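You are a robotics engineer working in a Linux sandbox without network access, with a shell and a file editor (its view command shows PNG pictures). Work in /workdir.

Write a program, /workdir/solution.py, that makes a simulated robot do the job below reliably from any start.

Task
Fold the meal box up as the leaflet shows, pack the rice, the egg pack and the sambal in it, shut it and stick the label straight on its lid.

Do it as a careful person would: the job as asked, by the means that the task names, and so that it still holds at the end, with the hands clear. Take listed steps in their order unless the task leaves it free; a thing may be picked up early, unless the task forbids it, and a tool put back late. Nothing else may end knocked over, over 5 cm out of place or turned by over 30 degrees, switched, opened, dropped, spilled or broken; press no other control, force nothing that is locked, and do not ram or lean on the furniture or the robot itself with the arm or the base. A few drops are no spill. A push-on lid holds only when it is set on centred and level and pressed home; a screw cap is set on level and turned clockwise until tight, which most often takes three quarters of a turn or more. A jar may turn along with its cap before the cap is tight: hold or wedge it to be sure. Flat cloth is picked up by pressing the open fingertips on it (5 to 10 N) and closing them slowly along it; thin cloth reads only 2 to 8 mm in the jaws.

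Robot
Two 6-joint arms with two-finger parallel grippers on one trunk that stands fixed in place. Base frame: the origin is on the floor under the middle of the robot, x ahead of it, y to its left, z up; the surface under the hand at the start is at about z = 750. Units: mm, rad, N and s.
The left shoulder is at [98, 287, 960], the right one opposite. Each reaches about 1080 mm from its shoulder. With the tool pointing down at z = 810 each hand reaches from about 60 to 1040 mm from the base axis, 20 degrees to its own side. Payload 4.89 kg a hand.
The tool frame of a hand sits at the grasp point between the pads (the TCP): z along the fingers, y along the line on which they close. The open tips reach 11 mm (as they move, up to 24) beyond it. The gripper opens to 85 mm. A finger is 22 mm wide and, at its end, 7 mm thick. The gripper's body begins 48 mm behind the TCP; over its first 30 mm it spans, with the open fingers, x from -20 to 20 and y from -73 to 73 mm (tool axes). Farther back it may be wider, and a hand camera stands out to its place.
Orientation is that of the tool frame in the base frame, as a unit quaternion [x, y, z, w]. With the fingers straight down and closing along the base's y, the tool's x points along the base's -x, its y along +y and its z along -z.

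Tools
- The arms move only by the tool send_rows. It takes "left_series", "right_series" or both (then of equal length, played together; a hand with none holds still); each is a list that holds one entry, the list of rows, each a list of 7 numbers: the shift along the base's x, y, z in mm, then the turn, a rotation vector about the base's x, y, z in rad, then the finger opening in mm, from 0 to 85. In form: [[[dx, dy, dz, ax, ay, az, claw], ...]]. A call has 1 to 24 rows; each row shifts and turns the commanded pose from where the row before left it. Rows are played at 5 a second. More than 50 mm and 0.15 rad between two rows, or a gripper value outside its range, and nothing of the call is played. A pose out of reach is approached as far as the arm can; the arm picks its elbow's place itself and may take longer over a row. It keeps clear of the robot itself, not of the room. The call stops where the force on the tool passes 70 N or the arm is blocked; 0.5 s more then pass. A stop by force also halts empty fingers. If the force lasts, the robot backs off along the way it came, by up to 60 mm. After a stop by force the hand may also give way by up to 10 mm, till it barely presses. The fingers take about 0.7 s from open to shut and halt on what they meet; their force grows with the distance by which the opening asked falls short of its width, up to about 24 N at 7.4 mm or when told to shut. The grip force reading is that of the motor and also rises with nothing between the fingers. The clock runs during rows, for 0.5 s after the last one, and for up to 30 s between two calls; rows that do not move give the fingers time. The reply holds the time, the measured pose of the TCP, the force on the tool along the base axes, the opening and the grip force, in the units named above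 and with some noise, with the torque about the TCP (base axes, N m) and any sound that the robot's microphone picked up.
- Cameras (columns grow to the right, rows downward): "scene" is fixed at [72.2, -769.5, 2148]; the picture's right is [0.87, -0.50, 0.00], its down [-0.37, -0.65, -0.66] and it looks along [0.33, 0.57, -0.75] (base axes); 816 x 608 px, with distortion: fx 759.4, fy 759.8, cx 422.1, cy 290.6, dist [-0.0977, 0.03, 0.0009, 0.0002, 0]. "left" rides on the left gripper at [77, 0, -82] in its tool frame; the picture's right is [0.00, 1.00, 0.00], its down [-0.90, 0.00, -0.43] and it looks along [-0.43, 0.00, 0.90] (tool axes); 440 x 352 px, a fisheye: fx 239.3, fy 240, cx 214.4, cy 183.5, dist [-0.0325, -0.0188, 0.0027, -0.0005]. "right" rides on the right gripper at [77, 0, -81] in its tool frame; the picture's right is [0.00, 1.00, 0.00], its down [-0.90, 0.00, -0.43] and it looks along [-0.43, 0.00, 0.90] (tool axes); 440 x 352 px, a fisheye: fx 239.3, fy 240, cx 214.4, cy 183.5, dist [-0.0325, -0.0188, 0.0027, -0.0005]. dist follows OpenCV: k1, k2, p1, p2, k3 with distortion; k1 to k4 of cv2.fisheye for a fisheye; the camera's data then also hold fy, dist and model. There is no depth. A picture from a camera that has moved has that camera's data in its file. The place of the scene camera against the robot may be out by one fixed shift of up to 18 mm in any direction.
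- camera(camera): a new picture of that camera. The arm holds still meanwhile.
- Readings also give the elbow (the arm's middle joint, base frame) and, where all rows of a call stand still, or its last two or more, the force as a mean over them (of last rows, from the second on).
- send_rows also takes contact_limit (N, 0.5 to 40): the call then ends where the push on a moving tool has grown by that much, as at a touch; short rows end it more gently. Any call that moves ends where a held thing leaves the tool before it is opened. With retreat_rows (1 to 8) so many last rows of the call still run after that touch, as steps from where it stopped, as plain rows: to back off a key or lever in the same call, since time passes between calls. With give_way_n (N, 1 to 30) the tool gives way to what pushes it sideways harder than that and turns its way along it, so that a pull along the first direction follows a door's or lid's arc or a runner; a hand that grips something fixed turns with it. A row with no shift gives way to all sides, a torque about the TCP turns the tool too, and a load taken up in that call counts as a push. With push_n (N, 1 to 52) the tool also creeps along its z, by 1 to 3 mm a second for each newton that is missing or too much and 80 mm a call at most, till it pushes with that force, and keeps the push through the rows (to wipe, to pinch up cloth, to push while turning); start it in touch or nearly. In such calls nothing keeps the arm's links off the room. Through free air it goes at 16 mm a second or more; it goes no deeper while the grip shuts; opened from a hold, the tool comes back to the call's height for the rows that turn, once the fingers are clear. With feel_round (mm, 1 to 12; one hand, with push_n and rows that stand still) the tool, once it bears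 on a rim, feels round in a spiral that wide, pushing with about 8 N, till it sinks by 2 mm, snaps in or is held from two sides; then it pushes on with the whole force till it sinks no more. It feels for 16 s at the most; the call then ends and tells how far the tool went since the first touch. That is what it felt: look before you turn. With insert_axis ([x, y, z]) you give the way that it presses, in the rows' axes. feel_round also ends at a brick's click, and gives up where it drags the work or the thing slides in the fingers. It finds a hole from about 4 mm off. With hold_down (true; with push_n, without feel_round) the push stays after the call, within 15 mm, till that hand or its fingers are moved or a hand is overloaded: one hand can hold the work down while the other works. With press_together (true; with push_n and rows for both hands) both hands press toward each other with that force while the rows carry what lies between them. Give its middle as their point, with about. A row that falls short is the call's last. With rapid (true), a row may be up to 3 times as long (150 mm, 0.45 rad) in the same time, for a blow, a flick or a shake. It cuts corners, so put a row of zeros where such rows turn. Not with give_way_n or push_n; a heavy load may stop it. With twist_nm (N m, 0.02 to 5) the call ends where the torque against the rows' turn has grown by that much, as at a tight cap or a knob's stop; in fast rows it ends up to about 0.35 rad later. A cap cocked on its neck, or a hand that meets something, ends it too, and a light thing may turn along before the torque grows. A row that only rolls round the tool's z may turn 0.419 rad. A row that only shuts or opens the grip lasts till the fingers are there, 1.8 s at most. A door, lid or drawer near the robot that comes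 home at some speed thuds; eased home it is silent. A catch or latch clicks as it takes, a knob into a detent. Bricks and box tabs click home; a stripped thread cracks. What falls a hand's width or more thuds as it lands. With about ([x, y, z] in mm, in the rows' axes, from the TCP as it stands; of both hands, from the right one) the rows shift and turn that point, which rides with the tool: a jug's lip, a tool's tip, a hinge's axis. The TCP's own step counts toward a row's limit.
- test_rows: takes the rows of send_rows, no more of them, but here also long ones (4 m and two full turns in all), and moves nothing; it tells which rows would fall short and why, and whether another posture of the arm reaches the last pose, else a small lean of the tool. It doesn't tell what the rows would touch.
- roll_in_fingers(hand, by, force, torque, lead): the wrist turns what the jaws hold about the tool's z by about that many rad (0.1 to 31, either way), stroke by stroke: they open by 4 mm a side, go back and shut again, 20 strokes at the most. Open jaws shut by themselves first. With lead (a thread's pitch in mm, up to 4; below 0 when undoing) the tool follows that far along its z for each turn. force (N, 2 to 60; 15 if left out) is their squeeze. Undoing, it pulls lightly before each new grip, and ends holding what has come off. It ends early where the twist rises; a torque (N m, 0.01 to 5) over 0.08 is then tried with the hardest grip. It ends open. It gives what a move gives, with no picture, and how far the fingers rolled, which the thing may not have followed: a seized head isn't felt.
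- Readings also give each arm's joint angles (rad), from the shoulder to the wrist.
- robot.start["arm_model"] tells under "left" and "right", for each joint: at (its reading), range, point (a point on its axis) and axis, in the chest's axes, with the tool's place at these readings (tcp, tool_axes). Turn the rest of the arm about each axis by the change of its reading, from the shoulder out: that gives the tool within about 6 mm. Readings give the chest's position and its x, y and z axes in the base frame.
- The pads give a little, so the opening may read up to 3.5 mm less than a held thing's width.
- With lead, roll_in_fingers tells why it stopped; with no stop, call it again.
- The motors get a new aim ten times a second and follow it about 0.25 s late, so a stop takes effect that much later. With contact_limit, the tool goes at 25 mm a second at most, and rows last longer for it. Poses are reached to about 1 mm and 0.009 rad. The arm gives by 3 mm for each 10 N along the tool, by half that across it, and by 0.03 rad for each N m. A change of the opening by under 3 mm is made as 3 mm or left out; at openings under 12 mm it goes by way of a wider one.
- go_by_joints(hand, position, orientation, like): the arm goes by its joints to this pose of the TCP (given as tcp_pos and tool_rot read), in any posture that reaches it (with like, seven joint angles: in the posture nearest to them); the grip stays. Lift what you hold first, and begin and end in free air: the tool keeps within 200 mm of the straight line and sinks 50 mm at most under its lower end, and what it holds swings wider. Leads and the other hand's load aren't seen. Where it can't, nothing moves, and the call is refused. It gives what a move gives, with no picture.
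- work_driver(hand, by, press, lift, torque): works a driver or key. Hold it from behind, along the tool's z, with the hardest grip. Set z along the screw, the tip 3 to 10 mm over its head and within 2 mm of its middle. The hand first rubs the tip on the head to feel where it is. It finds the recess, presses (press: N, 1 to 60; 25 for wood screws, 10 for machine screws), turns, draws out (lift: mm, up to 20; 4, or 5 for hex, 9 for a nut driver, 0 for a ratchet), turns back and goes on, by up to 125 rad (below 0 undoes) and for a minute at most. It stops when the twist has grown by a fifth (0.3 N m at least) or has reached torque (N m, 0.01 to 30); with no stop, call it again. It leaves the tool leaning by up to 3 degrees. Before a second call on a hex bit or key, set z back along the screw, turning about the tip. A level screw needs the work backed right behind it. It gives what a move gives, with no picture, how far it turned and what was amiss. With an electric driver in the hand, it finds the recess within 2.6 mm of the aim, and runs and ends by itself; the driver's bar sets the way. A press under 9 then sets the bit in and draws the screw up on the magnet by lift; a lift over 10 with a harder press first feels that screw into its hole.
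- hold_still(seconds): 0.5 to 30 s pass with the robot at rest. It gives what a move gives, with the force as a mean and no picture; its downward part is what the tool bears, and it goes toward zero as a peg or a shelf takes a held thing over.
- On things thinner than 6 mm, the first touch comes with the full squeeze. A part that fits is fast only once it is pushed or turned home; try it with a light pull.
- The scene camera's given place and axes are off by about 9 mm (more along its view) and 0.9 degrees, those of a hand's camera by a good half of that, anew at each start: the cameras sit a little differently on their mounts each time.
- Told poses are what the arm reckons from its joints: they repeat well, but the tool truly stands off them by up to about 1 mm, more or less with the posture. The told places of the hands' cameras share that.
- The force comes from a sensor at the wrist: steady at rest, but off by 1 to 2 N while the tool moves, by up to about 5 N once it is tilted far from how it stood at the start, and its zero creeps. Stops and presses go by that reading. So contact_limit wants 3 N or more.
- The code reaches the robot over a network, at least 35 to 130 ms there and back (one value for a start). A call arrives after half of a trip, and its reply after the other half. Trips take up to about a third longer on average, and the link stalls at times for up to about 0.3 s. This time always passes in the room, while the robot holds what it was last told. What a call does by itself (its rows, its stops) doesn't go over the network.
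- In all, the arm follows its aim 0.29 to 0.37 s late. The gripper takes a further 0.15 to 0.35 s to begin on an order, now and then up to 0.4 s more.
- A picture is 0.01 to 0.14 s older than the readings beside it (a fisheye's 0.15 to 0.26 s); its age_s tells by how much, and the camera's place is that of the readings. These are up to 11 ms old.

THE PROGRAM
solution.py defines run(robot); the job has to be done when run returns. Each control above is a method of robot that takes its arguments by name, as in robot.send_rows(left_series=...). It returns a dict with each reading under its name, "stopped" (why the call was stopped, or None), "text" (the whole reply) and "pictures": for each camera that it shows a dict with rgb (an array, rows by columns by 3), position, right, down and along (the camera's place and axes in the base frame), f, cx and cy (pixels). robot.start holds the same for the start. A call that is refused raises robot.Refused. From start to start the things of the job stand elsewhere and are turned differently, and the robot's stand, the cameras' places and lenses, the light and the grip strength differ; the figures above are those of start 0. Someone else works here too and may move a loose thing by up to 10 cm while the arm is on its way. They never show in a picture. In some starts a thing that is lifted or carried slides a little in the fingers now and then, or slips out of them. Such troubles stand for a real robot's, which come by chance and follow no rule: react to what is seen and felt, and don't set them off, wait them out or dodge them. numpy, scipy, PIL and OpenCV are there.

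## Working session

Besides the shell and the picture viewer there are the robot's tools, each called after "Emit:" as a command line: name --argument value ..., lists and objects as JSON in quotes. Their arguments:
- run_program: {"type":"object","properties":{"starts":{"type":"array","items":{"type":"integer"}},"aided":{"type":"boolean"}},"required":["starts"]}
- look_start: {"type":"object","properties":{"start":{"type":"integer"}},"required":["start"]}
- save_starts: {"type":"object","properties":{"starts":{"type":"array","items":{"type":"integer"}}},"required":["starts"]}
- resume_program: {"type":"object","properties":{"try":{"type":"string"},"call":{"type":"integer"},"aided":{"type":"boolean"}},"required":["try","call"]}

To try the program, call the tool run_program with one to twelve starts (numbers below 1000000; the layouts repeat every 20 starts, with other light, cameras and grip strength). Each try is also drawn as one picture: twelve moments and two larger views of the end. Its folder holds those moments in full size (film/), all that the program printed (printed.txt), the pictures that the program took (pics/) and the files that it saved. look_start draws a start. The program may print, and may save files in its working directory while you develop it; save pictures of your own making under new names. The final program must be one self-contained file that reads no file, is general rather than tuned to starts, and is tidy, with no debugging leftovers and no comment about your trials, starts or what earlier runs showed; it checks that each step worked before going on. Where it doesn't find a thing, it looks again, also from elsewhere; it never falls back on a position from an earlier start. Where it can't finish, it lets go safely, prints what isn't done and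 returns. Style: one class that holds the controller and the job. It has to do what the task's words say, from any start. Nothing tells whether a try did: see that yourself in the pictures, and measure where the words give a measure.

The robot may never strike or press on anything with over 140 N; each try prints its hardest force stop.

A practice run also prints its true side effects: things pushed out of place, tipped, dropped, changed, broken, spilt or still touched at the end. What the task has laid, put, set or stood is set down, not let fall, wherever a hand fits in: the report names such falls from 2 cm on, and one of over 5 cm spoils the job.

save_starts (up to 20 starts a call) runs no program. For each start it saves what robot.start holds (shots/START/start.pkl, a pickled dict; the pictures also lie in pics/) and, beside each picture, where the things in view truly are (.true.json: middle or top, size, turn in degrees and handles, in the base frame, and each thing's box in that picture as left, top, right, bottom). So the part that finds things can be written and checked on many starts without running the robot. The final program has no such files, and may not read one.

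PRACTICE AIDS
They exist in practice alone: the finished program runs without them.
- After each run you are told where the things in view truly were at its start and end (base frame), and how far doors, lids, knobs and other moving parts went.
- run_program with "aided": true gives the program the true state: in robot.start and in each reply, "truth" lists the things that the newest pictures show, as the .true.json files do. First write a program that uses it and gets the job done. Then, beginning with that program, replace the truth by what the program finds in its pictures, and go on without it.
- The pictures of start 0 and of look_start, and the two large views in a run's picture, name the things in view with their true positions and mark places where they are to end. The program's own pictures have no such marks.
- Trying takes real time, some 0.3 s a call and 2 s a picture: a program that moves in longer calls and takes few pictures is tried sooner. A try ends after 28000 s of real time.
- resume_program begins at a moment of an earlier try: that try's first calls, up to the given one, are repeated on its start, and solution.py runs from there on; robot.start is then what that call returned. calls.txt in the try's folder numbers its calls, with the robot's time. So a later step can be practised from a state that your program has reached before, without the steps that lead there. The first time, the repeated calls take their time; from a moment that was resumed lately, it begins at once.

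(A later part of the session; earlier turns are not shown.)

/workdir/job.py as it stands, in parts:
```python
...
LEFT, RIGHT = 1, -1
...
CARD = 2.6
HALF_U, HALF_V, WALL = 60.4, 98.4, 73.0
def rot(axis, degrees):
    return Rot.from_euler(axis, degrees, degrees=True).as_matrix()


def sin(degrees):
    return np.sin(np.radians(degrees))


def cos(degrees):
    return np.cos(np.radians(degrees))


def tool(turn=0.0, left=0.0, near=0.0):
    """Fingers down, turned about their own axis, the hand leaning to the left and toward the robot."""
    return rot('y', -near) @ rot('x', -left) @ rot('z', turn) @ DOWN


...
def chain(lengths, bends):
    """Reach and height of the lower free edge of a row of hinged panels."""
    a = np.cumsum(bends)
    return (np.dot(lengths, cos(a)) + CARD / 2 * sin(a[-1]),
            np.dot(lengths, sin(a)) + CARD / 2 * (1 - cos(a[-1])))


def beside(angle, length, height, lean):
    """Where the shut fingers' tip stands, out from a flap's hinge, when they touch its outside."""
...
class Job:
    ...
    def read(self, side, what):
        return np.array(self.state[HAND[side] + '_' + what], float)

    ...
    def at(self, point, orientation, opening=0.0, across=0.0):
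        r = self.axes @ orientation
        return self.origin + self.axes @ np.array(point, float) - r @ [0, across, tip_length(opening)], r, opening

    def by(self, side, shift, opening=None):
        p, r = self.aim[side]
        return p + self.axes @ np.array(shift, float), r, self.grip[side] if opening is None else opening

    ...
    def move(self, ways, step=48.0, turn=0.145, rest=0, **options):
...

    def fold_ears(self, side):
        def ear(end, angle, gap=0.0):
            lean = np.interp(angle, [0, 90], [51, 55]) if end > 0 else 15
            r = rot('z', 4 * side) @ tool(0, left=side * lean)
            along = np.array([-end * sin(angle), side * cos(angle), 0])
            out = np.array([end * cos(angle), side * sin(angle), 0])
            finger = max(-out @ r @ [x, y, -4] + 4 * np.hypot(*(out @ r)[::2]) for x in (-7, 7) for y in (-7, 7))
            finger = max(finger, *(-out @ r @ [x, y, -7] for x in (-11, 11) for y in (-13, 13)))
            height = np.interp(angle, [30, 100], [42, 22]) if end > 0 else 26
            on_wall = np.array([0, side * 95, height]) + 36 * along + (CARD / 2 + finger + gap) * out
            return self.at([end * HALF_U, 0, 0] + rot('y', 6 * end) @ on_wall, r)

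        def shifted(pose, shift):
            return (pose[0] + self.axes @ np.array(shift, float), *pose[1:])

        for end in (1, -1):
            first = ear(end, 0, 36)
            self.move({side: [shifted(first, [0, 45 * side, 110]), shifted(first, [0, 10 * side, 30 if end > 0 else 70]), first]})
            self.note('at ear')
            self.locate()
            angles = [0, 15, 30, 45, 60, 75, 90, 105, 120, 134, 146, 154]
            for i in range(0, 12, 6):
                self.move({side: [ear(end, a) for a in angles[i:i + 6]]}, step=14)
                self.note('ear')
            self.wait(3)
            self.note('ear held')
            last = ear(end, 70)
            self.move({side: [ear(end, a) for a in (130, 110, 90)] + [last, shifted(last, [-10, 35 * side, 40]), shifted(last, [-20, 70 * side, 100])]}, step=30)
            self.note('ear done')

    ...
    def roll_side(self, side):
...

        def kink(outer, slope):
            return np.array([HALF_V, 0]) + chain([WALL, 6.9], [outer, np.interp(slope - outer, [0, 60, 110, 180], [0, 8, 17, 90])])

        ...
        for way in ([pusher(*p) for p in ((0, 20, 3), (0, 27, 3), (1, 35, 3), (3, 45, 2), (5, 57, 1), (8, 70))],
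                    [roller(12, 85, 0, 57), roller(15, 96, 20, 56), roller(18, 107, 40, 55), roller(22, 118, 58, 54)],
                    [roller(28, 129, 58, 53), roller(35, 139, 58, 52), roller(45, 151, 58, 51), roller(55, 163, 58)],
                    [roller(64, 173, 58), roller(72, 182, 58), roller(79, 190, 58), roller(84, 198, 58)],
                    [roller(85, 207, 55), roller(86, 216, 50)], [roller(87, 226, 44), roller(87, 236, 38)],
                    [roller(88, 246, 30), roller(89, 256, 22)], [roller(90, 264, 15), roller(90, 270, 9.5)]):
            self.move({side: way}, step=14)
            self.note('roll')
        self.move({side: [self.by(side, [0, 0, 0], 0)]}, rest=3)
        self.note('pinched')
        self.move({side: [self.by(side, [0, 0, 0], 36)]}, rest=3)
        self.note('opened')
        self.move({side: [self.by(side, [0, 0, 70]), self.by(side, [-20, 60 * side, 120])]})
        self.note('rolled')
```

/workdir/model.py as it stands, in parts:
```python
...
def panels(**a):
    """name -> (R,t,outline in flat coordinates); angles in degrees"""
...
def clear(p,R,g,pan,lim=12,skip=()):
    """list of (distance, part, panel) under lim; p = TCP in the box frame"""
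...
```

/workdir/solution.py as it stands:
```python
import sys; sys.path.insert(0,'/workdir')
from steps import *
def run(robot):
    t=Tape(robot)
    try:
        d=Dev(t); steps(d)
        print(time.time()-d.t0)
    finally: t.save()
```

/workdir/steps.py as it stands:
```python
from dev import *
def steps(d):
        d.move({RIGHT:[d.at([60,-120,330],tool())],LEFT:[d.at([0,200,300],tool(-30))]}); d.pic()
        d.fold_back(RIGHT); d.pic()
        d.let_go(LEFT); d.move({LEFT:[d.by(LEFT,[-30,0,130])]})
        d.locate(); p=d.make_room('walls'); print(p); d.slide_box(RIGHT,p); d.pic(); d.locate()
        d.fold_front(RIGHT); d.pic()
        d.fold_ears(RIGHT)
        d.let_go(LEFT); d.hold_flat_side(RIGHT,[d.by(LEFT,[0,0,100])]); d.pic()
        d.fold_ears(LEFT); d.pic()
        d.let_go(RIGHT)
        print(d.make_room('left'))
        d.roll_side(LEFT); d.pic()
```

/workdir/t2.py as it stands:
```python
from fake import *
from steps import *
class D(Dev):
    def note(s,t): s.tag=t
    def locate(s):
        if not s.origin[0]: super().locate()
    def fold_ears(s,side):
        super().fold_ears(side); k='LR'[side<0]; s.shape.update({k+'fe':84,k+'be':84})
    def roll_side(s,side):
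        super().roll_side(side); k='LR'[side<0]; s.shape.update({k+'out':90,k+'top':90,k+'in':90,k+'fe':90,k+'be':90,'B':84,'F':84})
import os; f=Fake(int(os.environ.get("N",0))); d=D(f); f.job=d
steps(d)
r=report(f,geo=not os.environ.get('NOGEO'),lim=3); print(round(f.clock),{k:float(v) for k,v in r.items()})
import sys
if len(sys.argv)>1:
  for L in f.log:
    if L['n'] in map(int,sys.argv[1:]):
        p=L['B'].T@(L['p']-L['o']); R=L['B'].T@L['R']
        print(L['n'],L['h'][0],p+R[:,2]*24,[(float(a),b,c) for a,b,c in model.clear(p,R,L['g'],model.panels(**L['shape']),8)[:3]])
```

```bash
cd /workdir; head -60 runs/030_start0/printed.txt | cut -c1-220; sed -n 20,50p runs/030_start4/printed.txt | cut -c1-220
```

```text
base held #4 t=7.1 |l [-21.6 -0.4 7.6] F[-3.3 -1.6 30.6] w32 |r [243.6 -124.7 3. ] F[-0. 0.2 0.2] w0 | 
landed #5 t=9.2 |r [243.6 -124.6 -0.1] F[0.5 0. 3.1] w0 | 
edge #6 t=11.8 |r [238.2 -122.6 0. ] F[8.6 -0.6 2.8] w0 | 
back lift #7 t=16.3 |r [172.8 -122. 132.9] F[4.4 -2.7 2.7] w0 | Rwing=11 B=40 lid=15
back lifted #8 t=19.1 |r [243.8 -124.2 1.3] F[0.4 0.5 0.9] w0 | Rwing=1 B=10 lid=1
edge again #9 t=21.6 |r [238.2 -121.7 1.4] F[4. -0.8 0.9] w0 | 
back lift 2 #10 t=23.3 |r [218.9 -122.3 56.3] F[1. -0.5 0.2] w0 | Rwing=4 B=26 lid=5
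back lift 2 #11 t=25.7 |r [159.1 -122.3 124. ] F[2.7 -0.7 -0.1] w0 | Rwing=9 B=51 lid=10
back lift 2 #12 t=27.8 |r [74.7 -121.5 151.3] F[1.4 0.7 -0.8] w0 | Rwing=8 B=82
back lifted 2 #13 t=30.1 |r [218.2 -121.7 56.4] F[0.1 0.2 0.2] w0 | Rwing=1 B=32 lid=2
side held #16 t=37.4 |l [0.4 228. -0.2] F[-2.2 -3.2 27.3] w86 |r [235.1 -114.1 37.4] F[0.1 0.8 0.3] w0 | B=26
back #17 t=39.3 |r [167.8 -114.2 117.9] F[0.7 0.3 -0.6] w0 | lid=4 B=55
back #18 t=41.6 |r [55.5 -114.2 152.9] F[1.5 0.4 -0.4] w0 | Rwing=5 lid=8 tuck=-1
back #19 t=44.2 |r [4.6 -29.9 80.2] F[0.7 -0.8 1.2] w0 | lid=7 B=126 Rwing=1
back #20 t=46.1 |r [0.5 14. 46.2] F[10.2 -8.3 29.4] w0 | lid=10 B=144 Lbe=-10
back held #21 t=50.7 |r [-5.3 14.2 36.5] F[-0. -5.5 12.5] w0 | B=153 lid=7 Lbe=-45 Rbe=-45
back done #23 t=55.8 |r [129.6 -183.5 145.7] F[0.2 0.1 -0.1] w0 | Lbe=-19 Rbe=-19 lid=3
     >> ['stopped in row 2 (left hand): the held thing left the tool; the commanded pose is now the measured one']
[510.  60. -10.]
tuck held #29 t=65.2 |l [-29. 227.8 153.1] F[0. 0. 0.3] w83 |r [77.9 -0.6 214.6] F[0.3 0.2 0. ] w3 | tuck=-0 B=84
slid #30 t=67.2 |l [-76.8 278.5 153.2] F[-0.1 -0.1 0.1] w83 | box[-2. -0.3 1. ] yaw-0 tilt0
slid #32 t=72.0 |r [68.8 -190.3 285.2] F[0. 0.4 0. ] w60 | box[-2. -0.3 0. ] yaw-0 tilt0
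base held #35 t=78.4 |l [-21.7 0.1 7.8] F[-4.6 -2.5 30.3] w32 |r [-146.8 -22. 2.4] F[-0.1 0.2 -0.2] w0 | 
landed #36 t=80.6 |l [-21.6 0.2 7.6] F[-6.3 -1.5 32.8] w32 |r [-147.1 -22.4 -0.1] F[-2.1 0.3 4.6] w0 | 
edge #37 t=83.1 |r [-138.4 -21.9 -0.2] F[-8.6 0.8 5.7] w0 | 
front lift #38 t=87.0 |l [-21.1 0.1 7.5] F[-3.7 -2.1 32.1] w32 |r [-113.6 -22.6 53.4] F[-8.4 -0.3 3.5] w0 | F=47
front lifted #39 t=88.2 |r [-143.8 -22.3 40.6] F[0.2 0.6 -0.2] w0 | F=18
side held #42 t=94.7 |l [0.8 228.3 -0.3] F[-2.6 -2.8 26.6] w86 |r [-148.2 49.7 8.2] F[-1. 0.2 -0.5] w0 | 
front #43 t=97.0 |l [0.2 228.6 -0.6] F[-2.8 -0.2 27.5] w86 |r [-85.9 50. 56.6] F[-3.2 -0.3 -0.6] w0 | F=76 box[3.9 0.7 1. ] yaw1 tilt0
front #44 t=99.5 |r [-20.9 50.1 33.6] F[-13.4 -3.1 24.9] w0 | F=143 Lfe=-8 B=83 Rfe=-8
front held #45 t=104.2 |r [-17.7 50.2 28.7] F[-3. -1.9 15.2] w0 | F=149 Lfe=-31 Rfe=-31
front done #47 t=108.5 |r [-100.6 -200.1 130.7] F[0.2 0.8 0. ] w0 | Lfe=-12 Rfe=-12
at ear #49 t=112.5 |r [112.9 -130.5 37.1] F[-0.3 -1.1 1.4] w0 | 
ear #50 t=114.8 |l [-1.1 228.7 -0.6] F[-3.1 4.1 26.9] w86 |r [32. -115. 36.5] F[6.4 -11.9 7.8] w0 | Rbe=25 Rout=-11 Rtop=6 Lout=3 Rin=2 box[-13.5 1.9 6. ] yaw-3 tilt3
ear #51 t=117.4 |l [-0.3 228.7 -1.1] F[-2.5 2.5 29.4] w86 |r [35.7 -66.6 26. ] F[0.4 -1.1 0.8] w0 | Rbe=4 B=93 Lout=-0 Rout=0 Rtop=1 lid=2 box[-29.1 4.5 1. ] yaw-7 tilt0
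ear held #52 t=121.0 | box[-29.1 4.5 1. ] yaw-7 tilt0
ear done #53 t=123.5 |r [11.4 -184.7 134.3] F[0.2 -1.1 0.6] w0 | box[-31. 4.2 1. ] yaw-7 tilt0
at ear #54 t=126.0 |r [-112.4 -130.2 21.8] F[0.6 -0. 0.6] w0 | Rfe=-16 box[-30.1 4.4 1. ] yaw-7 tilt0
ear #55 t=128.1 |l [2.1 226.2 -1.5] F[-3. 2. 28.9] w86 |r [-33. -116.7 30.1] F[0. 0.3 -0.2] w0 | Rfe=-13 F=73
ear #56 t=130.1 |r [-34.2 -68.9 29.7] F[0.6 -0.2 0.3] w0 | B=85
ear held #57 t=133.6 | 
ear done #58 t=136.2 |r [-55.5 -190. 129.5] F[0.2 0.4 0.4] w0 | 
     >> ['stopped in row 2 (left hand): the held thing left the tool; the commanded pose is now the measured one']
side held #62 t=144.4 |l [0.8 224.9 123.6] F[-0.1 -0.5 0.5] w84 |r [-0.3 -226.7 -0.1] F[-3.1 -3. 28.5] w86 | Rin=0 Rtop=-0
at ear #64 t=148.8 |l [113. 131.3 37.1] F[-0.9 -0.4 3.7] w0 | 
ear #65 t=152.2 |l [32.5 116.3 36.5] F[4.7 8.4 10. ] w0 |r [-0.5 -226.4 0.2] F[-3.5 -1.4 28.3] w85 | Lbe=22 Rtop=2 Lout=-10 Ltop=6 Lin=2 Rbe=2 box[-12.1 -1.4 7. ] yaw3 tilt2
ear #66 t=154.8 |l [36.1 68.1 25.8] F[-0.9 -0.2 3.7] w0 |r [0.2 -226.9 -0.3] F[-1.8 -4.7 30.4] w85 | Lbe=3 Rtop=-0 B=92 Lout=0 Ltop=1 box[-28. -3.9 0. ] yaw7 tilt0
ear held #67 t=158.4 |r [0.1 -226.9 -1.5] F[-1.7 -4.5 28.8] w87 | box[-28. -3.9 1. ] yaw7 tilt0
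ear done #68 t=161.1 |l [12.4 185.3 134.8] F[-1.1 -0.8 3.4] w0 |r [0.4 -226.3 -1.5] F[-1.3 -2.8 28.3] w87 | box[-29.9 -4.4 0. ] yaw7 tilt0
at ear #69 t=163.6 |l [-112.3 131.5 22. ] F[-0.2 -0.3 1. ] w0 | box[-29.9 -4.4 0. ] yaw7 tilt0
ear #70 t=165.9 |l [-32.4 117.9 29.6] F[-0.4 -0.4 1.4] w0 |r [3. -224. -1.3] F[-1.7 -2. 28.1] w87 | 
ear #71 t=167.8 |l [-33.9 69.8 30.1] F[-0.4 -0.5 0.9] w0 | F=71 B=86
ear held #72 t=171.4 | 
ear done #73 t=174.0 |l [-55.3 191.3 129.5] F[-0.6 -0.5 0.7] w0 | 
     >> ['stopped in row 2 (right hand): the held thing left the tool; the commanded pose is now the measured one']
[530.  50.   0.]
held #78 t=181.5 |l [-1.1 261.6 4.1] F[0.2 -0.3 0.7] w0 |r [-2.6 -28.2 3.9] F[-3.9 -5.2 29. ] w0 | 
landed #79 t=183.6 |l [-1. 261.6 -0.4] F[0. -0.2 5.2] w0 | 
edge #80 t=186.2 |l [-0.7 254.6 -0.1] F[0.8 12. 4.4] w0 | 
side lift #81 t=189.9 |l [-0.4 216.9 61.4] F[2.3 2. 1.7] w0 | Lin=49 Ltop=14
tuck held #29 t=65.0 |l [-30.8 227.7 153.6] F[-0.4 0.1 -0.7] w85 |r [79.1 0.4 215. ] F[0.1 -0.2 1. ] w3 | B=82
slid #30 t=66.7 |l [-44.6 267.9 153.6] F[-0.7 0.4 -0.1] w85 | tuck=0 box[-2. 0. 1.] yaw0 tilt0
slid #32 t=72.3 |r [68.9 -189.2 285.4] F[0.1 0.1 -0.1] w60 | box[-2. 0. 0.] yaw0 tilt0
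base held #35 t=78.7 |l [-21.4 -0.2 7.7] F[-3.2 -1.9 32.4] w32 |r [-147. -21.8 3. ] F[0.2 -0.2 -0.3] w0 | 
landed #36 t=81.0 |r [-146.6 -21.9 -6.9] F[0.2 -0.4 0.3] w0 | 
edge #37 t=83.5 |l [-20.3 0.2 7.4] F[-0.5 -1.2 31. ] w32 |r [-143.9 -21.7 -6.3] F[-11.2 -0.5 2.8] w0 | box[1. 1. 0.] yaw1 tilt0
front lift #38 t=87.5 |r [-115.2 -21.3 47.3] F[0. 0. 0.] w0 | box[2. 1. 0.] yaw1 tilt0
front lifted #39 t=89.2 |r [-148.7 -21.8 35.8] F[0.7 -0.6 0.1] w0 | box[2. 1. 0.] yaw1 tilt0
side held #42 t=96.0 |l [0.5 228.3 0.4] F[-4.2 -1.7 29.1] w85 |r [-147.8 49.8 7.7] F[0. -0.5 -0.3] w0 | box[2. 1. 1.] yaw1 tilt0
front #43 t=99.2 |l [2.6 227.3 0.4] F[-3.8 -2.2 29. ] w85 |r [-84.2 50. 56.1] F[-0.3 -0.4 0. ] w0 | 
front #44 t=101.6 |l [2.3 227.1 -0.2] F[-3.5 -2.2 26.8] w86 |r [-17. 49.9 21.4] F[-0.2 -0.8 0.7] w0 | 
front held #45 t=106.2 | 
front done #47 t=111.3 |r [-100.7 -199. 128.9] F[-0. -0.4 0.5] w0 | 
at ear #49 t=115.5 |r [113.4 -129.8 36. ] F[0.4 -0.9 0.4] w0 | 
ear #50 t=118.4 |l [2.2 228.6 -1.2] F[-5.1 6.2 26.8] w88 |r [32.7 -115.4 36.3] F[7.8 -12.7 9.5] w0 | Rbe=21 Rout=-12 Rtop=7 Lout=3 Rin=2 B=121 box[-11. 1.2 6. ] yaw-3 tilt3
ear #51 t=121.2 |l [2.4 228. -1.4] F[-4.1 2.2 25.9] w87 |r [36.3 -67.2 24.3] F[1.1 -1.5 0.5] w0 | Rbe=2 B=93 Lout=-0 Rout=0 Rtop=1 lid=3 box[-26.9 4.5 1. ] yaw-7 tilt0
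ear held #52 t=124.8 |l [2.8 227.7 -1.5] F[-3.6 1.9 30.2] w87 | box[-26.9 4.5 1. ] yaw-7 tilt0
ear done #53 t=128.2 |l [2.4 227.9 -2.4] F[-4.4 2.1 25.5] w88 |r [11.9 -184.1 133.2] F[0.9 -0.7 0.7] w0 | Lfe=1 box[-29.9 4.5 1. ] yaw-7 tilt0
at ear #54 t=130.7 |l [2.4 227.8 -1.1] F[-4.8 0.4 30.8] w86 |r [-112.4 -130.6 20.5] F[0.6 -0.9 0.6] w0 | box[-28.9 4.5 1. ] yaw-7 tilt0
ear #55 t=133.4 |l [3.8 225.3 -1.2] F[-4.1 0.6 29.7] w86 |r [-32.6 -117.3 28.5] F[0.6 -0.6 0.1] w0 | 
ear #56 t=136.0 |r [-33.6 -69.1 28.4] F[0.5 -0.8 0.3] w0 | B=85
ear held #57 t=139.6 |l [3.9 225.5 -2.5] F[-3.4 1.1 28.1] w88 | 
ear done #58 t=142.3 |r [-54.9 -191.3 128. ] F[0.9 -0.8 0.2] w0 | 
     >> ['stopped in row 2 (left hand): the held thing left the tool; the commanded pose is now the measured one']
side held #62 t=152.0 |l [3.6 224.7 124.4] F[-0.3 0.2 -0.6] w84 |r [-0.2 -227. -0.3] F[-3.1 0.1 26.9] w86 | Rin=0 Rtop=-0
at ear #64 t=155.9 |l [113.2 131. 37.3] F[1.8 -1.7 1.4] w0 | 
ear #65 t=158.2 |l [32.5 115.9 36.5] F[7.2 8.1 7.6] w0 |r [-0.7 -228.3 -0.5] F[-3.5 -4.5 27. ] w86 | Lbe=22 Rtop=2 Lout=-11 Ltop=7 Lin=1 B=118 box[-12.8 -2.4 7. ] yaw3 tilt2
ear #66 t=160.2 |l [36.2 67.7 25.3] F[1.7 -1.6 1.3] w0 | Lbe=3 Rtop=-0 B=93 Lout=0 Ltop=1 box[-28.6 -5. 1. ] yaw6 tilt0
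ear held #67 t=163.8 | box[-28.6 -5. 1. ] yaw6 tilt0
ear done #68 t=166.4 |l [12.6 184.7 134.4] F[1.3 -2.1 1.4] w0 |r [0.2 -227.1 -1. ] F[-2.2 -2. 27.7] w86 | Rfe=1 box[-31.7 -4.3 0. ] yaw7 tilt0
at ear #69 t=169.6 |l [-112.6 130.7 20.8] F[0.2 0.3 -0.2] w0 |r [0. -227.1 -1.2] F[-2.7 0.2 28.4] w86 | box[-30.7 -4.2 0. ] yaw7 tilt0
```

```bash
cd /workdir; python - <<'E'
s=open('job.py').read()
i=s.index('    def fold_ears'); j=s.index('        def shifted')
s=s[:i]+'''    def fold_ears(self, side):
        def ear(end, angle, gap=0.0):
            if end > 0:
                r = rot('z', 4 * side) @ tool(0, left=side * np.interp(angle, [0, 110], [47, 55]))
            else:
                r = tool(0, left=side * 18, near=np.interp(angle, [0, 90, 150], [17, 2, -6]))
            along = np.array([-end * sin(angle), side * cos(angle), 0])
            out = np.array([end * cos(angle), side * sin(angle), 0])
            finger = max(-out @ r @ [x, y, -4] + 4 * np.hypot(*(out @ r)[::2]) for x in (-7, 7) for y in (-7, 7))
            finger = max(finger, *(-out @ r @ [x, y, -7] for x in (-11, 11) for y in (-13, 13)))
            radius, height = np.interp(angle, [0, 90], [44, 37]), np.interp(angle, [60, 130], [14, 19])
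            on_wall = np.array([0, side * 95, height]) + radius * along + (CARD / 2 + finger + gap) * out
            return self.at([end * HALF_U, 0, 0] + rot('y', 4 * end) @ on_wall, r)

'''+s[j:]
s=s.replace("first = ear(end, 0, 36)","first = ear(end, 0, 30)")
i=s.index('        def kink(outer, slope)'); j=s.index("        self.move({side: [self.by(side, [0, 0, 0], 0)]}, rest=3)\n        self.note('pinched')")
s=s[:i]+'''        def fingertip(s, z, lean, opening, finger):
            r = tool(0, left=lean * side, near=np.interp(lean, [10, 35], [4, 0]))
            return self.at(np.array([0, side * s, z]) + 3.3 * r[:, 2], r, opening, across=finger * side * (opening / 2 + 3.5))

        def pusher(slope, lead=0.0):
            s, z = np.add(chain([WALL, 6.9], [0, slope / 5]), beside(slope, 69.3, 69.3 * sin(slope) - 22, 22))
            return self.at([0, side * (HALF_V + s - lead), max(z, 5)], tool(0, left=22 * side))

        def roller(slope, lean, opening):
            return fingertip(177.5 + 51 * cos(slope) + 6 * sin(slope), 4 + 51 * sin(slope) - 6 * cos(slope), lean, opening, -1)

        def lifter(angle, radius, off, lean, opening):
            return fingertip(HALF_V + radius * cos(angle) + off * sin(angle), CARD / 2 + radius * sin(angle) - off * cos(angle), lean, opening, 1)

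        self.move({side: [pusher(20, -10)]})
        for way in ([pusher(*p) for p in ((20, 3), (27, 3), (35, 3), (45, 2), (57, 1), (70,))],
                    [roller(*p) for p in ((85, 22, 0), (100, 29, 16), (115, 35, 32), (130, 40, 46))] + [lifter(0, 86, -3.5, 40, 50)],
                    [lifter(0, 82, -1.9, 40, 50), lifter(0, 78.5, -1.9, 40, 50)],
                    [lifter(*p, 50) for p in ((3, 77.5, -1, 40), (7, 76.5, 0.5, 42), (12, 75, 2.5, 45), (20, 72, 4.6, 48))],
                    [lifter(*p, 50) for p in ((32, 69, 4.6, 50), (45, 66, 4.6, 48), (60, 63, 4.6, 42), (74, 61, 4.6, 32), (86, 58, 4.6, 18))],
                    [lifter(88, 52, 4.6, 8, 50), lifter(88, 44, 4.6, 3, 45)], [lifter(89, 36, 4.6, 0, 36), lifter(89, 32, 4.6, 0, 26)],
                    [lifter(90, 30, 4.6, 0, 16), lifter(90, 30, 4.6, 0, 9.5)[:2] + (16,)]):
            self.move({side: way}, step=14)
            self.note('roll')
'''+s[j:]
open('job.py','w').write(s)
E
python t2.py; sed -i "s/Tape(robot)/Tape(robot,'030_start0',47)/" solution.py; sed -n 44,50p runs/030_start0/calls.txt | cut -c1-150
```

```text
[510.  60. -10.]
[530.  50.   0.]
187 {(28, 'back done', 'r', 'foll+/tuck'): 1.0, (29, 'tuck held', 'r', 'foll+/tuck'): -0.4, (54, 'at ear', 'r', 'link+/Rfe'): 0.0, (54, 'at ear', 'r', 'foll+/Rfe'): -1.3, (54, 'at ear', 'r', 'coup+/Rfe'): -1.1, (54, 'at ear', 'r', 'link-/Rfe'): 0.5, (54, 'at ear', 'r', 'foll-/Rfe'): 1.9, (68, 'at ear', 'l', 'link-/Lfe'): 0.0, (68, 'at ear', 'l', 'foll-/Lfe'): -1.3, (68, 'at ear', 'l', 'coup-/Lfe'): -1.1, (68, 'at ear', 'l', 'link+/Lfe'): 0.5, (68, 'at ear', 'l', 'foll+/Lfe'): 1.9}
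44 99.5 s send_rows
45 104.2 s hold_still
46 106.1 s send_rows
47 108.5 s send_rows
48 108.5 s camera
49 112.5 s send_rows
50 114.8 s send_rows
```

```bash
cd /workdir; cat > t7.py <<'E'
from fake import *
import job
from job import *
class J(Job):
    def __init__(s): s.origin=np.zeros(3); s.axes=np.eye(3); s.W=[]; s.shape={}
    def move(s,ways,**k): s.W+=list(ways.values())[0]
    def wait(s,t): pass
    def locate(s): pass
j=J(); j.fold_ears(RIGHT)
A=[0, 15, 30, 45, 60, 75, 90, 105, 120, 134, 146, 154]
for e,(o,key) in enumerate(((3,'Rbe'),(24,'Rfe'))):
  for W in (82,90):
    for a,(p,R,g) in zip(A,j.W[o:o+12]):
        c=model.clear(p,R,g,model.panels(**{'B':W,'F':W,'lid':3,'Rbe':88,key:a}),5)
        c=[(float(x),y,z) for x,y,z in c if y[:3] not in('pad','bac') or z!=key]
        if c: print(key,W,a,c[:4])
E
python t7.py
```

```text
Rfe 82 0 [(1.6, 'link+', 'Rfe'), (2.0, 'foll+', 'Rfe'), (3.7, 'coup+', 'Rfe')]
Rfe 82 15 [(-1.3, 'foll+', 'Rfe'), (-1.0, 'coup+', 'Rfe'), (0.9, 'link+', 'Rfe')]
Rfe 82 30 [(-0.9, 'foll+', 'Rfe'), (0.1, 'coup+', 'Rfe'), (2.1, 'link+', 'Rfe')]
Rfe 82 45 [(-1.2, 'coup+', 'Rfe'), (-0.8, 'foll+', 'Rfe'), (3.3, 'link+', 'Rfe')]
Rfe 82 60 [(-0.8, 'foll+', 'Rfe'), (-0.6, 'coup+', 'Rfe')]
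Rfe 82 75 [(-0.9, 'foll+', 'Rfe'), (-0.5, 'coup+', 'Rfe')]
Rfe 82 90 [(-1.2, 'coup+', 'Rfe'), (-0.3, 'foll+', 'Rfe')]
Rfe 82 105 [(0.2, 'coup+', 'Rfe'), (1.1, 'foll+', 'Rfe')]
Rfe 82 120 [(3.4, 'coup+', 'Rfe'), (4.2, 'foll+', 'Rfe')]
Rfe 90 30 [(4.6, 'foll+', 'Rfe')]
Rfe 90 45 [(2.0, 'foll+', 'Rfe'), (2.6, 'coup+', 'Rfe')]
Rfe 90 60 [(2.1, 'foll+', 'Rfe'), (2.3, 'coup+', 'Rfe')]
Rfe 90 75 [(1.4, 'foll+', 'Rfe'), (1.9, 'coup+', 'Rfe')]
Rfe 90 90 [(-1.2, 'coup+', 'Rfe'), (-0.3, 'foll+', 'Rfe')]
Rfe 90 105 [(1.2, 'coup+', 'Rfe'), (1.6, 'foll+', 'Rfe')]
Rfe 90 120 [(1.3, 'foll+', 'Rfe'), (2.7, 'coup+', 'Rfe')]
Rfe 90 134 [(2.4, 'foll+', 'Rfe'), (3.0, 'link+', 'Rfe')]
Rfe 90 146 [(1.0, 'link+', 'Rfe'), (2.8, 'foll+', 'Rfe')]
Rfe 90 154 [(-0.4, 'link+', 'Rfe'), (2.7, 'foll+', 'Rfe')]
```

```bash
cd /workdir; sed -i "s/r = tool(0, left=side \* 18, near=np.interp(angle, \[0, 90, 150\], \[17, 2, -6\]))/r = tool(0, left=side * np.interp(angle, [0, 70], [28, 34]), near=np.interp(angle, [0, 90, 150], [19, 8, -6]))/" job.py; python t7.py; NOGEO=1 python t2.py
```

```text
Rfe 82 0 [(4.2, 'foll+', 'Rfe')]
Rfe 82 15 [(4.7, 'foll+', 'Rfe')]
Rfe 90 154 [(3.4, 'link+', 'Rfe')]
[510.  60. -10.]
[530.  50.   0.]
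186 {}
```

Emit:
resume_program --try "030_start0" --call 47 --aided true

```text
start 0: the program ran to its end; ended at 220 s after 48 calls; force stops 0; side effects: meal is still touched; picture: runs/031_start0/film.png
truly, at the start (base frame, mm): meal box middle [505.0, 119.0, 751.0], turned -92.0 degrees; rice middle [712.0, 333.0, 768.0], turned 15.0 degrees; meal box inside top [509.0, 119.0, 753.0], turned -92.0 degrees; egg pack middle [690.0, 415.0, 768.0], turned 15.0 degrees; sambal middle [670.0, 493.0, 767.0], turned 15.0 degrees; label middle [673.0, -202.0, 825.0], turned -94.0 degrees; meal box right back ear middle [596.0, -6.0, 751.0], turned to 0.0 degrees (shut 90.0, open 0.0); meal box right outer wall middle [500.0, -16.0, 751.0], turned to -0.0 degrees (shut 90.0, open 0.0); meal box right wall top middle [499.0, -56.0, 751.0], turned to 0.0 degrees (shut 90.0, open 0.0); meal box right inner wall middle [498.0, -95.0, 751.0], turned to 0.0 degrees (shut 90.0, open 0.0); meal board middle [689.0, 420.0, 765.0], turned 15.0 degrees; meal box right lid wing middle [693.0, -2.0, 751.0], turned to 0.0 degrees (shut 90.0, open 0.0); meal box left inner wall middle [512.0, 333.0, 751.0], turned to 0.0 degrees (shut 90.0, open 0.0); meal box back wall middle [602.0, 116.0, 751.0], turned to -0.0 degrees (shut 90.0, open 0.0); meal box right front ear middle [405.0, 0.0, 751.0], turned to -0.0 degrees (shut 90.0, open 0.0); meal box left wall top middle [511.0, 294.0, 751.0], turned to 0.0 degrees (shut 90.0, open 0.0)
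truly, at the end (base frame, mm): meal box middle [516.0, 64.0, 751.0], turned -99.0 degrees; rice middle [712.0, 333.0, 768.0], turned 15.0 degrees; meal box inside top [520.0, 64.0, 753.0], turned -99.0 degrees; egg pack middle [690.0, 415.0, 768.0], turned 15.0 degrees; sambal middle [670.0, 493.0, 767.0], turned 15.0 degrees; label middle [673.0, -202.0, 825.0], turned -94.0 degrees; meal box front wall middle [449.0, 75.0, 787.0], turned to 78.5 degrees (shut 90.0, open 0.0); meal box right front ear middle [461.0, -24.0, 791.0], turned to 87.1 degrees (shut 90.0, open 0.0); meal box right back ear middle [542.0, -38.0, 792.0], turned to 86.1 degrees (shut 90.0, open 0.0); meal box back wall middle [584.0, 54.0, 787.0], turned to 78.0 degrees (shut 90.0, open 0.0); meal box left inner wall middle [535.0, 182.0, 836.0], turned to 73.2 degrees (shut 90.0, open 0.0); meal box right outer wall middle [495.0, -69.0, 752.0], turned to 0.2 degrees (shut 90.0, open 0.0); meal box left wall top middle [540.0, 209.0, 811.0], turned to 18.0 degrees (shut 90.0, open 0.0); meal box left lid wing middle [620.0, 164.0, 881.0], turned to -0.0 degrees (shut 90.0, open 0.0); meal box left front ear middle [491.0, 166.0, 791.0], turned to 86.7 degrees (shut 90.0, open 0.0); meal box left back ear middle [572.0, 153.0, 792.0], turned to 85.8 degrees (shut 90.0, open 0.0)
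truly, parts that move: meal box right back ear turns from 90 (shut) to 0 (open) degrees: 0 at the start, -44.9 to 151.2 on the way, 86.1 at the end; meal box right outer wall turns from 90 (shut) to 0 (open) degrees: -0 at the start, -0 to 0.5 on the way, 0.2 at the end; meal box right wall top turns from 90 (shut) to 0 (open) degrees: 0 at the start, -0.2 to 0.1 on the way, -0.2 at the end; meal box right inner wall turns from 90 (shut) to 0 (open) degrees: 0 at the start, 0 to 0.2 on the way, 0.2 at the end; meal box right lid wing turns from 90 (shut) to 0 (open) degrees: 0 at the start, 0 to 10.8 on the way, 1 at the end; meal box left inner wall turns from 90 (shut) to 0 (open) degrees: 0 at the start, 0 to 137.8 on the way, 73.2 at the end; meal box back wall turns from 90 (shut) to 0 (open) degrees: -0 at the start, -0 to 153.1 on the way, 78 at the end; meal box right front ear turns from 90 (shut) to 0 (open) degrees: -0 at the start, -30.6 to 153.1 on the way, 87.1 at the end
55.0 |l [26.5 113.7 17.8] F[-0.5 0.5 2.8] w0 |r [-2.1 -228.7 -0. ] F[-2.5 -3.4 25.4] w86 | Lbe=73 B=82
ear #66 t=157.7 |l [34.5 67.6 20.7] F[-1.5 0.7 4.2] w0 |r [-2. -228.6 -0.9] F[-3.7 -2.2 27.3] w87 | Lbe=149 B=76
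ear held #67 t=161.3 |r [-2.2 -228.7 -0.5] F[-1.9 -0.5 26. ] w86 | 
ear done #68 t=164.6 |l [7.6 186.3 117. ] F[-1. -0.4 2.8] w0 | Lbe=86
at ear #69 t=166.9 |l [-104. 139.6 11.1] F[-0.4 -0.9 1.4] w0 | 
ear #70 t=171.6 |l [-27.1 115.2 17. ] F[-1.8 0.2 1.2] w0 | Lfe=71 F=84 box[3. 0.5 1. ] yaw0 tilt0
ear #71 t=173.5 |l [-33.3 67.9 20.3] F[0.2 0.9 2.4] w0 | Lfe=152 F=78 box[3. 0.5 1. ] yaw0 tilt0
ear held #72 t=177.1 | box[3. 0.5 1. ] yaw0 tilt0
ear done #73 t=180.5 |l [-48.8 188.2 116.9] F[-0.7 -1. 1.6] w0 |r [-1.2 -228.4 0.3] F[-3.8 -2.2 28.5] w85 | Lfe=87 box[3. 0.5 1. ] yaw0 tilt0
     >> ['stopped in row 2 (right hand): the held thing left the tool; the commanded pose is now the measured one']
None
held #78 t=188.3 |l [-0.1 261.4 2.3] F[0.1 -0.5 0.5] w0 |r [-2.7 -28.4 3.9] F[-4.3 -4.5 27.9] w0 | box[3. 0.5 0. ] yaw0 tilt0
landed #79 t=190.6 |l [-3.3 260.9 -0.2] F[1.3 -0.6 2.7] w0 |r [-5.6 -28.7 4. ] F[-4.4 -4.4 27.4] w0 | 
edge #80 t=193.2 |l [-3.2 253.6 -0.1] F[-0.6 12.7 1.9] w0 | 
side lift #81 t=196.9 |l [-3.3 216.8 63.4] F[-1.1 4.4 6.1] w0 | Lin=50 Ltop=11
side lifted #82 t=198.0 |l [-3.2 257. 51.8] F[0. -0.9 0.3] w0 | Lin=20 Ltop=-1
roll #84 t=201.5 |l [-0.1 208.2 44.9] F[-1.2 1.6 1.8] w0 | Lin=48 Ltop=12 Lout=6
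roll #85 t=203.6 |l [-0.2 160.4 20.3] F[-1.1 1.6 3.4] w50 | Ltop=10 Lin=130 Lout=8
roll #86 t=204.8 |l [-0.1 152.5 19.3] F[-0.2 1.4 4.1] w50 | Lin=138 Ltop=8 Lout=6
roll #87 t=206.3 |l [0.4 146.2 41. ] F[-1.5 1.8 2.8] w50 | Lin=118 Lout=22
roll #88 t=209.0 |l [-0.9 78.3 65. ] F[0.3 0.1 2.4] w50 | Ltop=4 Lin=100 Lout=87 Lfe=89 Lbe=88
roll #89 t=211.1 |l [-0.2 78.4 43.7] F[0.5 -1. 1.9] w45 | Lin=125 Ltop=7 Lout=90 Lfe=90 Lbe=90
roll #90 t=212.2 |l [-0.1 81.6 36.3] F[-1.3 -14.5 14.2] w37 |r [-5.1 -28.4 4. ] F[-2.5 -2.3 26.2] w0 | Lin=123 Ltop=20
roll #91 t=214.1 |l [0.3 88.1 31.9] F[1.3 -19.2 8. ] w33 |r [-4.8 -25.4 4.2] F[-2.1 5.2 27.4] w0 | Lin=117 Ltop=33 B=77 box[0.4 4.1 0. ] yaw0 tilt0
pinched #92 t=215.6 |l [0.4 88.7 31.1] F[-0.3 -15.9 7.3] w32 | Lin=116 Ltop=37 box[0.4 4.1 0. ] yaw0 tilt0
opened #93 t=218.8 |l [0.1 88.7 33.1] F[1.1 -1.8 2.3] w37 | Lin=113 B=78 box[0.4 4.1 0. ] yaw0 tilt0
rolled #94 t=220.3 |l [-20.8 154.5 149.3] F[0.1 -0.9 0.2] w36 | Lin=73 Ltop=18 Lfe=87 Lbe=86 box[0.4 4.1 0. ] yaw0 tilt0
273.93070101737976
```

```bash
cd /workdir; python - <<'E'
s=open('job.py').read()
s=s.replace('''        self.move({side: [pusher(20, -10)]})
''','''        def low(s, z, lean):
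            return self.at([0, side * s, z], tool(0, left=lean * side))

        self.move({side: [pusher(20, -10)]})
        self.move({side: [pusher(*p) for p in ((20, 3), (27, 3), (35, 3))] + [low(215, 12, 22), low(202, 4, 22)]}, step=14)
        self.note('low')
        for way in ([(192, 2, 22)], [(188, 2, 22), (185, 2, 20)], [(182, 3, 17), (179, 5, 14)], [(176, 6, 12)], [(173, 7, 10)]):
            self.move({side: [low(*p) for p in way]}, step=14)
            self.note('corner')
        self.pic()
        self.move({side: [low(215, 12, 22)]})
        self.note('off')
        return
''')
open('job.py','w').write(s)
E
sed -i "s/Tape(robot,'030_start0',47)/Tape(robot,'031_start0',82)/" solution.py; grep -n "" runs/031_start0/calls.txt | sed -n 1,3p;  tail -16 runs/031_start0/calls.txt
```

```text
1:1 1.6 s send_rows
2:2 1.6 s camera
3:3 4.8 s send_rows
80 193.2 s send_rows
81 196.9 s send_rows
82 198.0 s send_rows
83 199.4 s send_rows
84 201.5 s send_rows
85 203.6 s send_rows
86 204.8 s send_rows
87 206.3 s send_rows
88 209.0 s send_rows
89 211.1 s send_rows
90 212.2 s send_rows
91 214.1 s send_rows
92 215.6 s send_rows
93 218.8 s send_rows
94 220.3 s send_rows
95 220.3 s camera
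```

Emit:
resume_program --try "031_start0" --call 82 --aided true

```text
start 0: the program ran to its end; ended at 209 s after 10 calls; force stops 1, the hardest at 70 N; side effects: meal is still touched; picture: runs/032_start0/film.png
truly, at the start (base frame, mm): meal box middle [505.0, 119.0, 751.0], turned -92.0 degrees; rice middle [712.0, 333.0, 768.0], turned 15.0 degrees; meal box inside top [509.0, 119.0, 753.0], turned -92.0 degrees; egg pack middle [690.0, 415.0, 768.0], turned 15.0 degrees; sambal middle [670.0, 493.0, 767.0], turned 15.0 degrees; label middle [673.0, -202.0, 825.0], turned -94.0 degrees; meal box right back ear middle [596.0, -6.0, 751.0], turned to 0.0 degrees (shut 90.0, open 0.0); meal box right outer wall middle [500.0, -16.0, 751.0], turned to -0.0 degrees (shut 90.0, open 0.0); meal box right wall top middle [499.0, -56.0, 751.0], turned to 0.0 degrees (shut 90.0, open 0.0); meal box right inner wall middle [498.0, -95.0, 751.0], turned to 0.0 degrees (shut 90.0, open 0.0); meal board middle [689.0, 420.0, 765.0], turned 15.0 degrees; meal box right lid wing middle [693.0, -2.0, 751.0], turned to 0.0 degrees (shut 90.0, open 0.0); meal box left inner wall middle [512.0, 333.0, 751.0], turned to 0.0 degrees (shut 90.0, open 0.0); meal box back wall middle [602.0, 116.0, 751.0], turned to -0.0 degrees (shut 90.0, open 0.0); meal box right front ear middle [405.0, 0.0, 751.0], turned to -0.0 degrees (shut 90.0, open 0.0); meal box left wall top middle [511.0, 294.0, 751.0], turned to 0.0 degrees (shut 90.0, open 0.0)
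truly, at the end (base frame, mm): meal box middle [507.0, -5.0, 751.0], turned -99.0 degrees; rice middle [712.0, 333.0, 768.0], turned 15.0 degrees; meal box inside top [511.0, -6.0, 753.0], turned -99.0 degrees; egg pack middle [690.0, 415.0, 768.0], turned 15.0 degrees; sambal middle [670.0, 493.0, 767.0], turned 15.0 degrees; label middle [673.0, -202.0, 825.0], turned -94.0 degrees; meal box front wall middle [440.0, 5.0, 787.0], turned to 77.6 degrees (shut 90.0, open 0.0); meal box left front ear middle [481.0, 97.0, 792.0], turned to 86.2 degrees (shut 90.0, open 0.0); meal box left inner wall middle [539.0, 200.0, 772.0], turned to 33.1 degrees (shut 90.0, open 0.0); meal box left back ear middle [564.0, 84.0, 792.0], turned to 85.4 degrees (shut 90.0, open 0.0); meal box back wall middle [576.0, -16.0, 787.0], turned to 75.5 degrees (shut 90.0, open 0.0); meal box left outer wall middle [528.0, 128.0, 752.0], turned to 0.1 degrees (shut 90.0, open 0.0); meal box left wall top middle [534.0, 167.0, 752.0], turned to 0.4 degrees (shut 90.0, open 0.0); meal box right front ear middle [451.0, -94.0, 792.0], turned to 86.7 degrees (shut 90.0, open 0.0); meal box right back ear middle [535.0, -108.0, 792.0], turned to 85.7 degrees (shut 90.0, open 0.0); meal box lid middle [598.0, -19.0, 880.0], turned to 2.0 degrees (shut 90.0, open 0.0)
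truly, parts that move: meal box right back ear turns from 90 (shut) to 0 (open) degrees: 0 at the start, -18.7 to 151.2 on the way, 85.7 at the end; meal box right outer wall turns from 90 (shut) to 0 (open) degrees: -0 at the start, -0 to 0.1 on the way, 0.1 at the end; meal box right wall top turns from 90 (shut) to 0 (open) degrees: 0 at the start, -0.2 to 0.1 on the way, -0.2 at the end; meal box right inner wall turns from 90 (shut) to 0 (open) degrees: 0 at the start, 0 to 0.2 on the way, 0.2 at the end; meal box right lid wing turns from 90 (shut) to 0 (open) degrees: 0 at the start, 0 to 1 on the way, 1 at the end; meal box left inner wall turns from 90 (shut) to 0 (open) degrees: 0 at the start, 0 to 64.7 on the way, 33.1 at the end; meal box back wall turns from 90 (shut) to 0 (open) degrees: -0 at the start, -0 to 82.2 on the way, 75.5 at the end; meal box right front ear turns from 90 (shut) to 0 (open) degrees: -0 at the start, -11.9 to 153.1 on the way, 86.7 at the end
[510.  60. -10.]
None
side lifted #82 t=198.0 |l [-3.2 257. 51.8] F[0. -0.9 0.3] w0 | Lin=20 Ltop=-1
low #84 t=201.9 |l [1.3 211. 21.1] F[-11.5 26.7 45. ] w0 |r [-5.5 -29.3 4. ] F[-1.9 -6. 26.2] w0 | Lin=62 lid=2
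     >> ['stopped in row 1 (left hand): the force on the tool passed its limit at 70 N (the readings are from after the stop); the commanded pose is now the measured one']
corner #85 t=203.3 |l [3.1 201.3 26.3] F[-0.8 1.4 5.1] w0 |r [-4.7 -29.3 4.5] F[-1. 0.3 3.2] w0 | Lin=65 Ltop=4 box[1.3 -1.8 0. ] yaw-1 tilt0
corner #86 t=204.6 |l [0.3 185.6 1.8] F[0.6 3.7 5. ] w0 |r [-4.3 -29.2 4.5] F[-0.1 -1.4 4.7] w0 | Lin=37 Ltop=-0 box[2.9 -50.2 0. ] yaw0 tilt0
corner #87 t=205.7 |l [0.3 179.3 5.7] F[-0. 4.7 5.3] w0 | Lin=40 box[2.2 -58.4 0. ] yaw0 tilt0
corner #88 t=206.8 |l [-0. 176.7 6.7] F[1. 4.4 5.3] w0 | box[2.6 -61.3 0. ] yaw0 tilt0
corner #89 t=207.7 |l [-0.1 173.8 7.5] F[0.3 5.1 4.9] w0 | Lin=41 box[2.3 -65.5 0. ] yaw0 tilt0
off #91 t=208.9 |l [-0.1 213.8 11.3] F[-0.6 -1. 1.4] w0 | Lin=33 box[2.3 -65.5 0. ] yaw0 tilt0
29.581469774246216
```

```bash
cd /workdir; python - <<'E'
s=open('job.py').read()
s=s.replace('''        self.move({side: [pusher(*p) for p in ((20, 3), (27, 3), (35, 3))] + [low(215, 12, 22), low(202, 4, 22)]}, step=14)
        self.note('low')
        for way in ([(192, 2, 22)], [(188, 2, 22), (185, 2, 20)],''','''        self.move({side: [pusher(*p) for p in ((20, 3), (27, 3), (35, 3), (45, 2), (57, 1), (70,))] + [low(195, 45, 22), low(185, 42, 22)]}, step=14)
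        self.note('low')
        for way in ([(186, 25, 22), (189, 10, 22), (190, 2, 22)], [(188, 2, 22), (185, 2, 20)],''')
open('job.py','w').write(s)
E
```

```text
(no output)
```

Emit:
resume_program --try "031_start0" --call 82 --aided true

```text
start 0: the program ran to its end; ended at 209 s after 10 calls; force stops 0; side effects: meal is still touched; meal left inner is still touched; picture: runs/033_start0/film.png
truly, at the start (base frame, mm): meal box middle [505.0, 119.0, 751.0], turned -92.0 degrees; rice middle [712.0, 333.0, 768.0], turned 15.0 degrees; meal box inside top [509.0, 119.0, 753.0], turned -92.0 degrees; egg pack middle [690.0, 415.0, 768.0], turned 15.0 degrees; sambal middle [670.0, 493.0, 767.0], turned 15.0 degrees; label middle [673.0, -202.0, 825.0], turned -94.0 degrees; meal box right back ear middle [596.0, -6.0, 751.0], turned to 0.0 degrees (shut 90.0, open 0.0); meal box right outer wall middle [500.0, -16.0, 751.0], turned to -0.0 degrees (shut 90.0, open 0.0); meal box right wall top middle [499.0, -56.0, 751.0], turned to 0.0 degrees (shut 90.0, open 0.0); meal box right inner wall middle [498.0, -95.0, 751.0], turned to 0.0 degrees (shut 90.0, open 0.0); meal board middle [689.0, 420.0, 765.0], turned 15.0 degrees; meal box right lid wing middle [693.0, -2.0, 751.0], turned to 0.0 degrees (shut 90.0, open 0.0); meal box left inner wall middle [512.0, 333.0, 751.0], turned to 0.0 degrees (shut 90.0, open 0.0); meal box back wall middle [602.0, 116.0, 751.0], turned to -0.0 degrees (shut 90.0, open 0.0); meal box right front ear middle [405.0, 0.0, 751.0], turned to -0.0 degrees (shut 90.0, open 0.0); meal box left wall top middle [511.0, 294.0, 751.0], turned to 0.0 degrees (shut 90.0, open 0.0)
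truly, at the end (base frame, mm): meal box middle [515.0, 60.0, 751.0], turned -99.0 degrees; rice middle [712.0, 333.0, 768.0], turned 15.0 degrees; meal box inside top [519.0, 59.0, 753.0], turned -99.0 degrees; egg pack middle [690.0, 415.0, 768.0], turned 15.0 degrees; sambal middle [670.0, 493.0, 767.0], turned 15.0 degrees; label middle [673.0, -202.0, 825.0], turned -94.0 degrees; meal box left inner wall middle [546.0, 248.0, 786.0], turned to 68.2 degrees (shut 90.0, open 0.0); meal box left wall top middle [543.0, 233.0, 752.0], turned to 1.4 degrees (shut 90.0, open 0.0); meal box front wall middle [448.0, 71.0, 787.0], turned to 77.6 degrees (shut 90.0, open 0.0); meal box right front ear middle [459.0, -28.0, 792.0], turned to 87.1 degrees (shut 90.0, open 0.0); meal box right back ear middle [542.0, -42.0, 792.0], turned to 86.1 degrees (shut 90.0, open 0.0); meal box back wall middle [584.0, 49.0, 787.0], turned to 75.7 degrees (shut 90.0, open 0.0); meal box left outer wall middle [537.0, 193.0, 752.0], turned to 0.1 degrees (shut 90.0, open 0.0); meal box right outer wall middle [493.0, -73.0, 752.0], turned to 0.0 degrees (shut 90.0, open 0.0); meal box left front ear middle [490.0, 162.0, 792.0], turned to 86.7 degrees (shut 90.0, open 0.0); meal box left back ear middle [573.0, 149.0, 792.0], turned to 85.8 degrees (shut 90.0, open 0.0)
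truly, parts that move: meal box right back ear turns from 90 (shut) to 0 (open) degrees: 0 at the start, 0 to 86.1 on the way, 86.1 at the end; meal box right outer wall turns from 90 (shut) to 0 (open) degrees: -0 at the start, -0 to -0 on the way, 0 at the end; meal box right wall top turns from 90 (shut) to 0 (open) degrees: 0 at the start, 0 to 0 on the way, 0 at the end; meal box right inner wall turns from 90 (shut) to 0 (open) degrees: 0 at the start, 0 to 0 on the way, 0 at the end; meal box right lid wing turns from 90 (shut) to 0 (open) degrees: 0 at the start, 0 to 0 on the way, 0 at the end; meal box left inner wall turns from 90 (shut) to 0 (open) degrees: 0 at the start, 0 to 134 on the way, 68.2 at the end; meal box back wall turns from 90 (shut) to 0 (open) degrees: -0 at the start, -0 to 75.7 on the way, 75.7 at the end; meal box right front ear turns from 90 (shut) to 0 (open) degrees: -0 at the start, -0 to 87.1 on the way, 87.1 at the end
[510.  60. -10.]
None
side lifted #82 t=198.0 |l [-3.2 257. 51.8] F[0. -0.9 0.3] w0 | Lin=20 Ltop=-1
low #84 t=202.3 |l [0.2 184.8 42.4] F[-0.6 1.8 2.5] w0 | Lin=67 Ltop=14 Lout=9
corner #85 t=204.0 |l [0.7 191.8 20.4] F[-10.3 5. 49.4] w0 | Lin=88 Ltop=-2 Lout=-0
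corner #86 t=205.1 |l [0.8 186.8 20.7] F[-11.1 4.1 50.3] w0 | Lin=93
corner #87 t=206.3 |l [0.2 180.7 6.3] F[0.9 6.2 3.6] w0 | Lin=114 Ltop=9
corner #88 t=207.2 |l [0.4 179. 6.9] F[1.3 9.5 2.8] w0 | Lin=120 Ltop=10
corner #89 t=208.1 |l [0. 174.5 8.2] F[0.2 6.4 3.5] w0 | Lin=134
off #91 t=209.3 |l [0.2 214.3 12.3] F[-0.8 -0.8 1.3] w0 | Lin=68 Ltop=1
37.50128650665283
```

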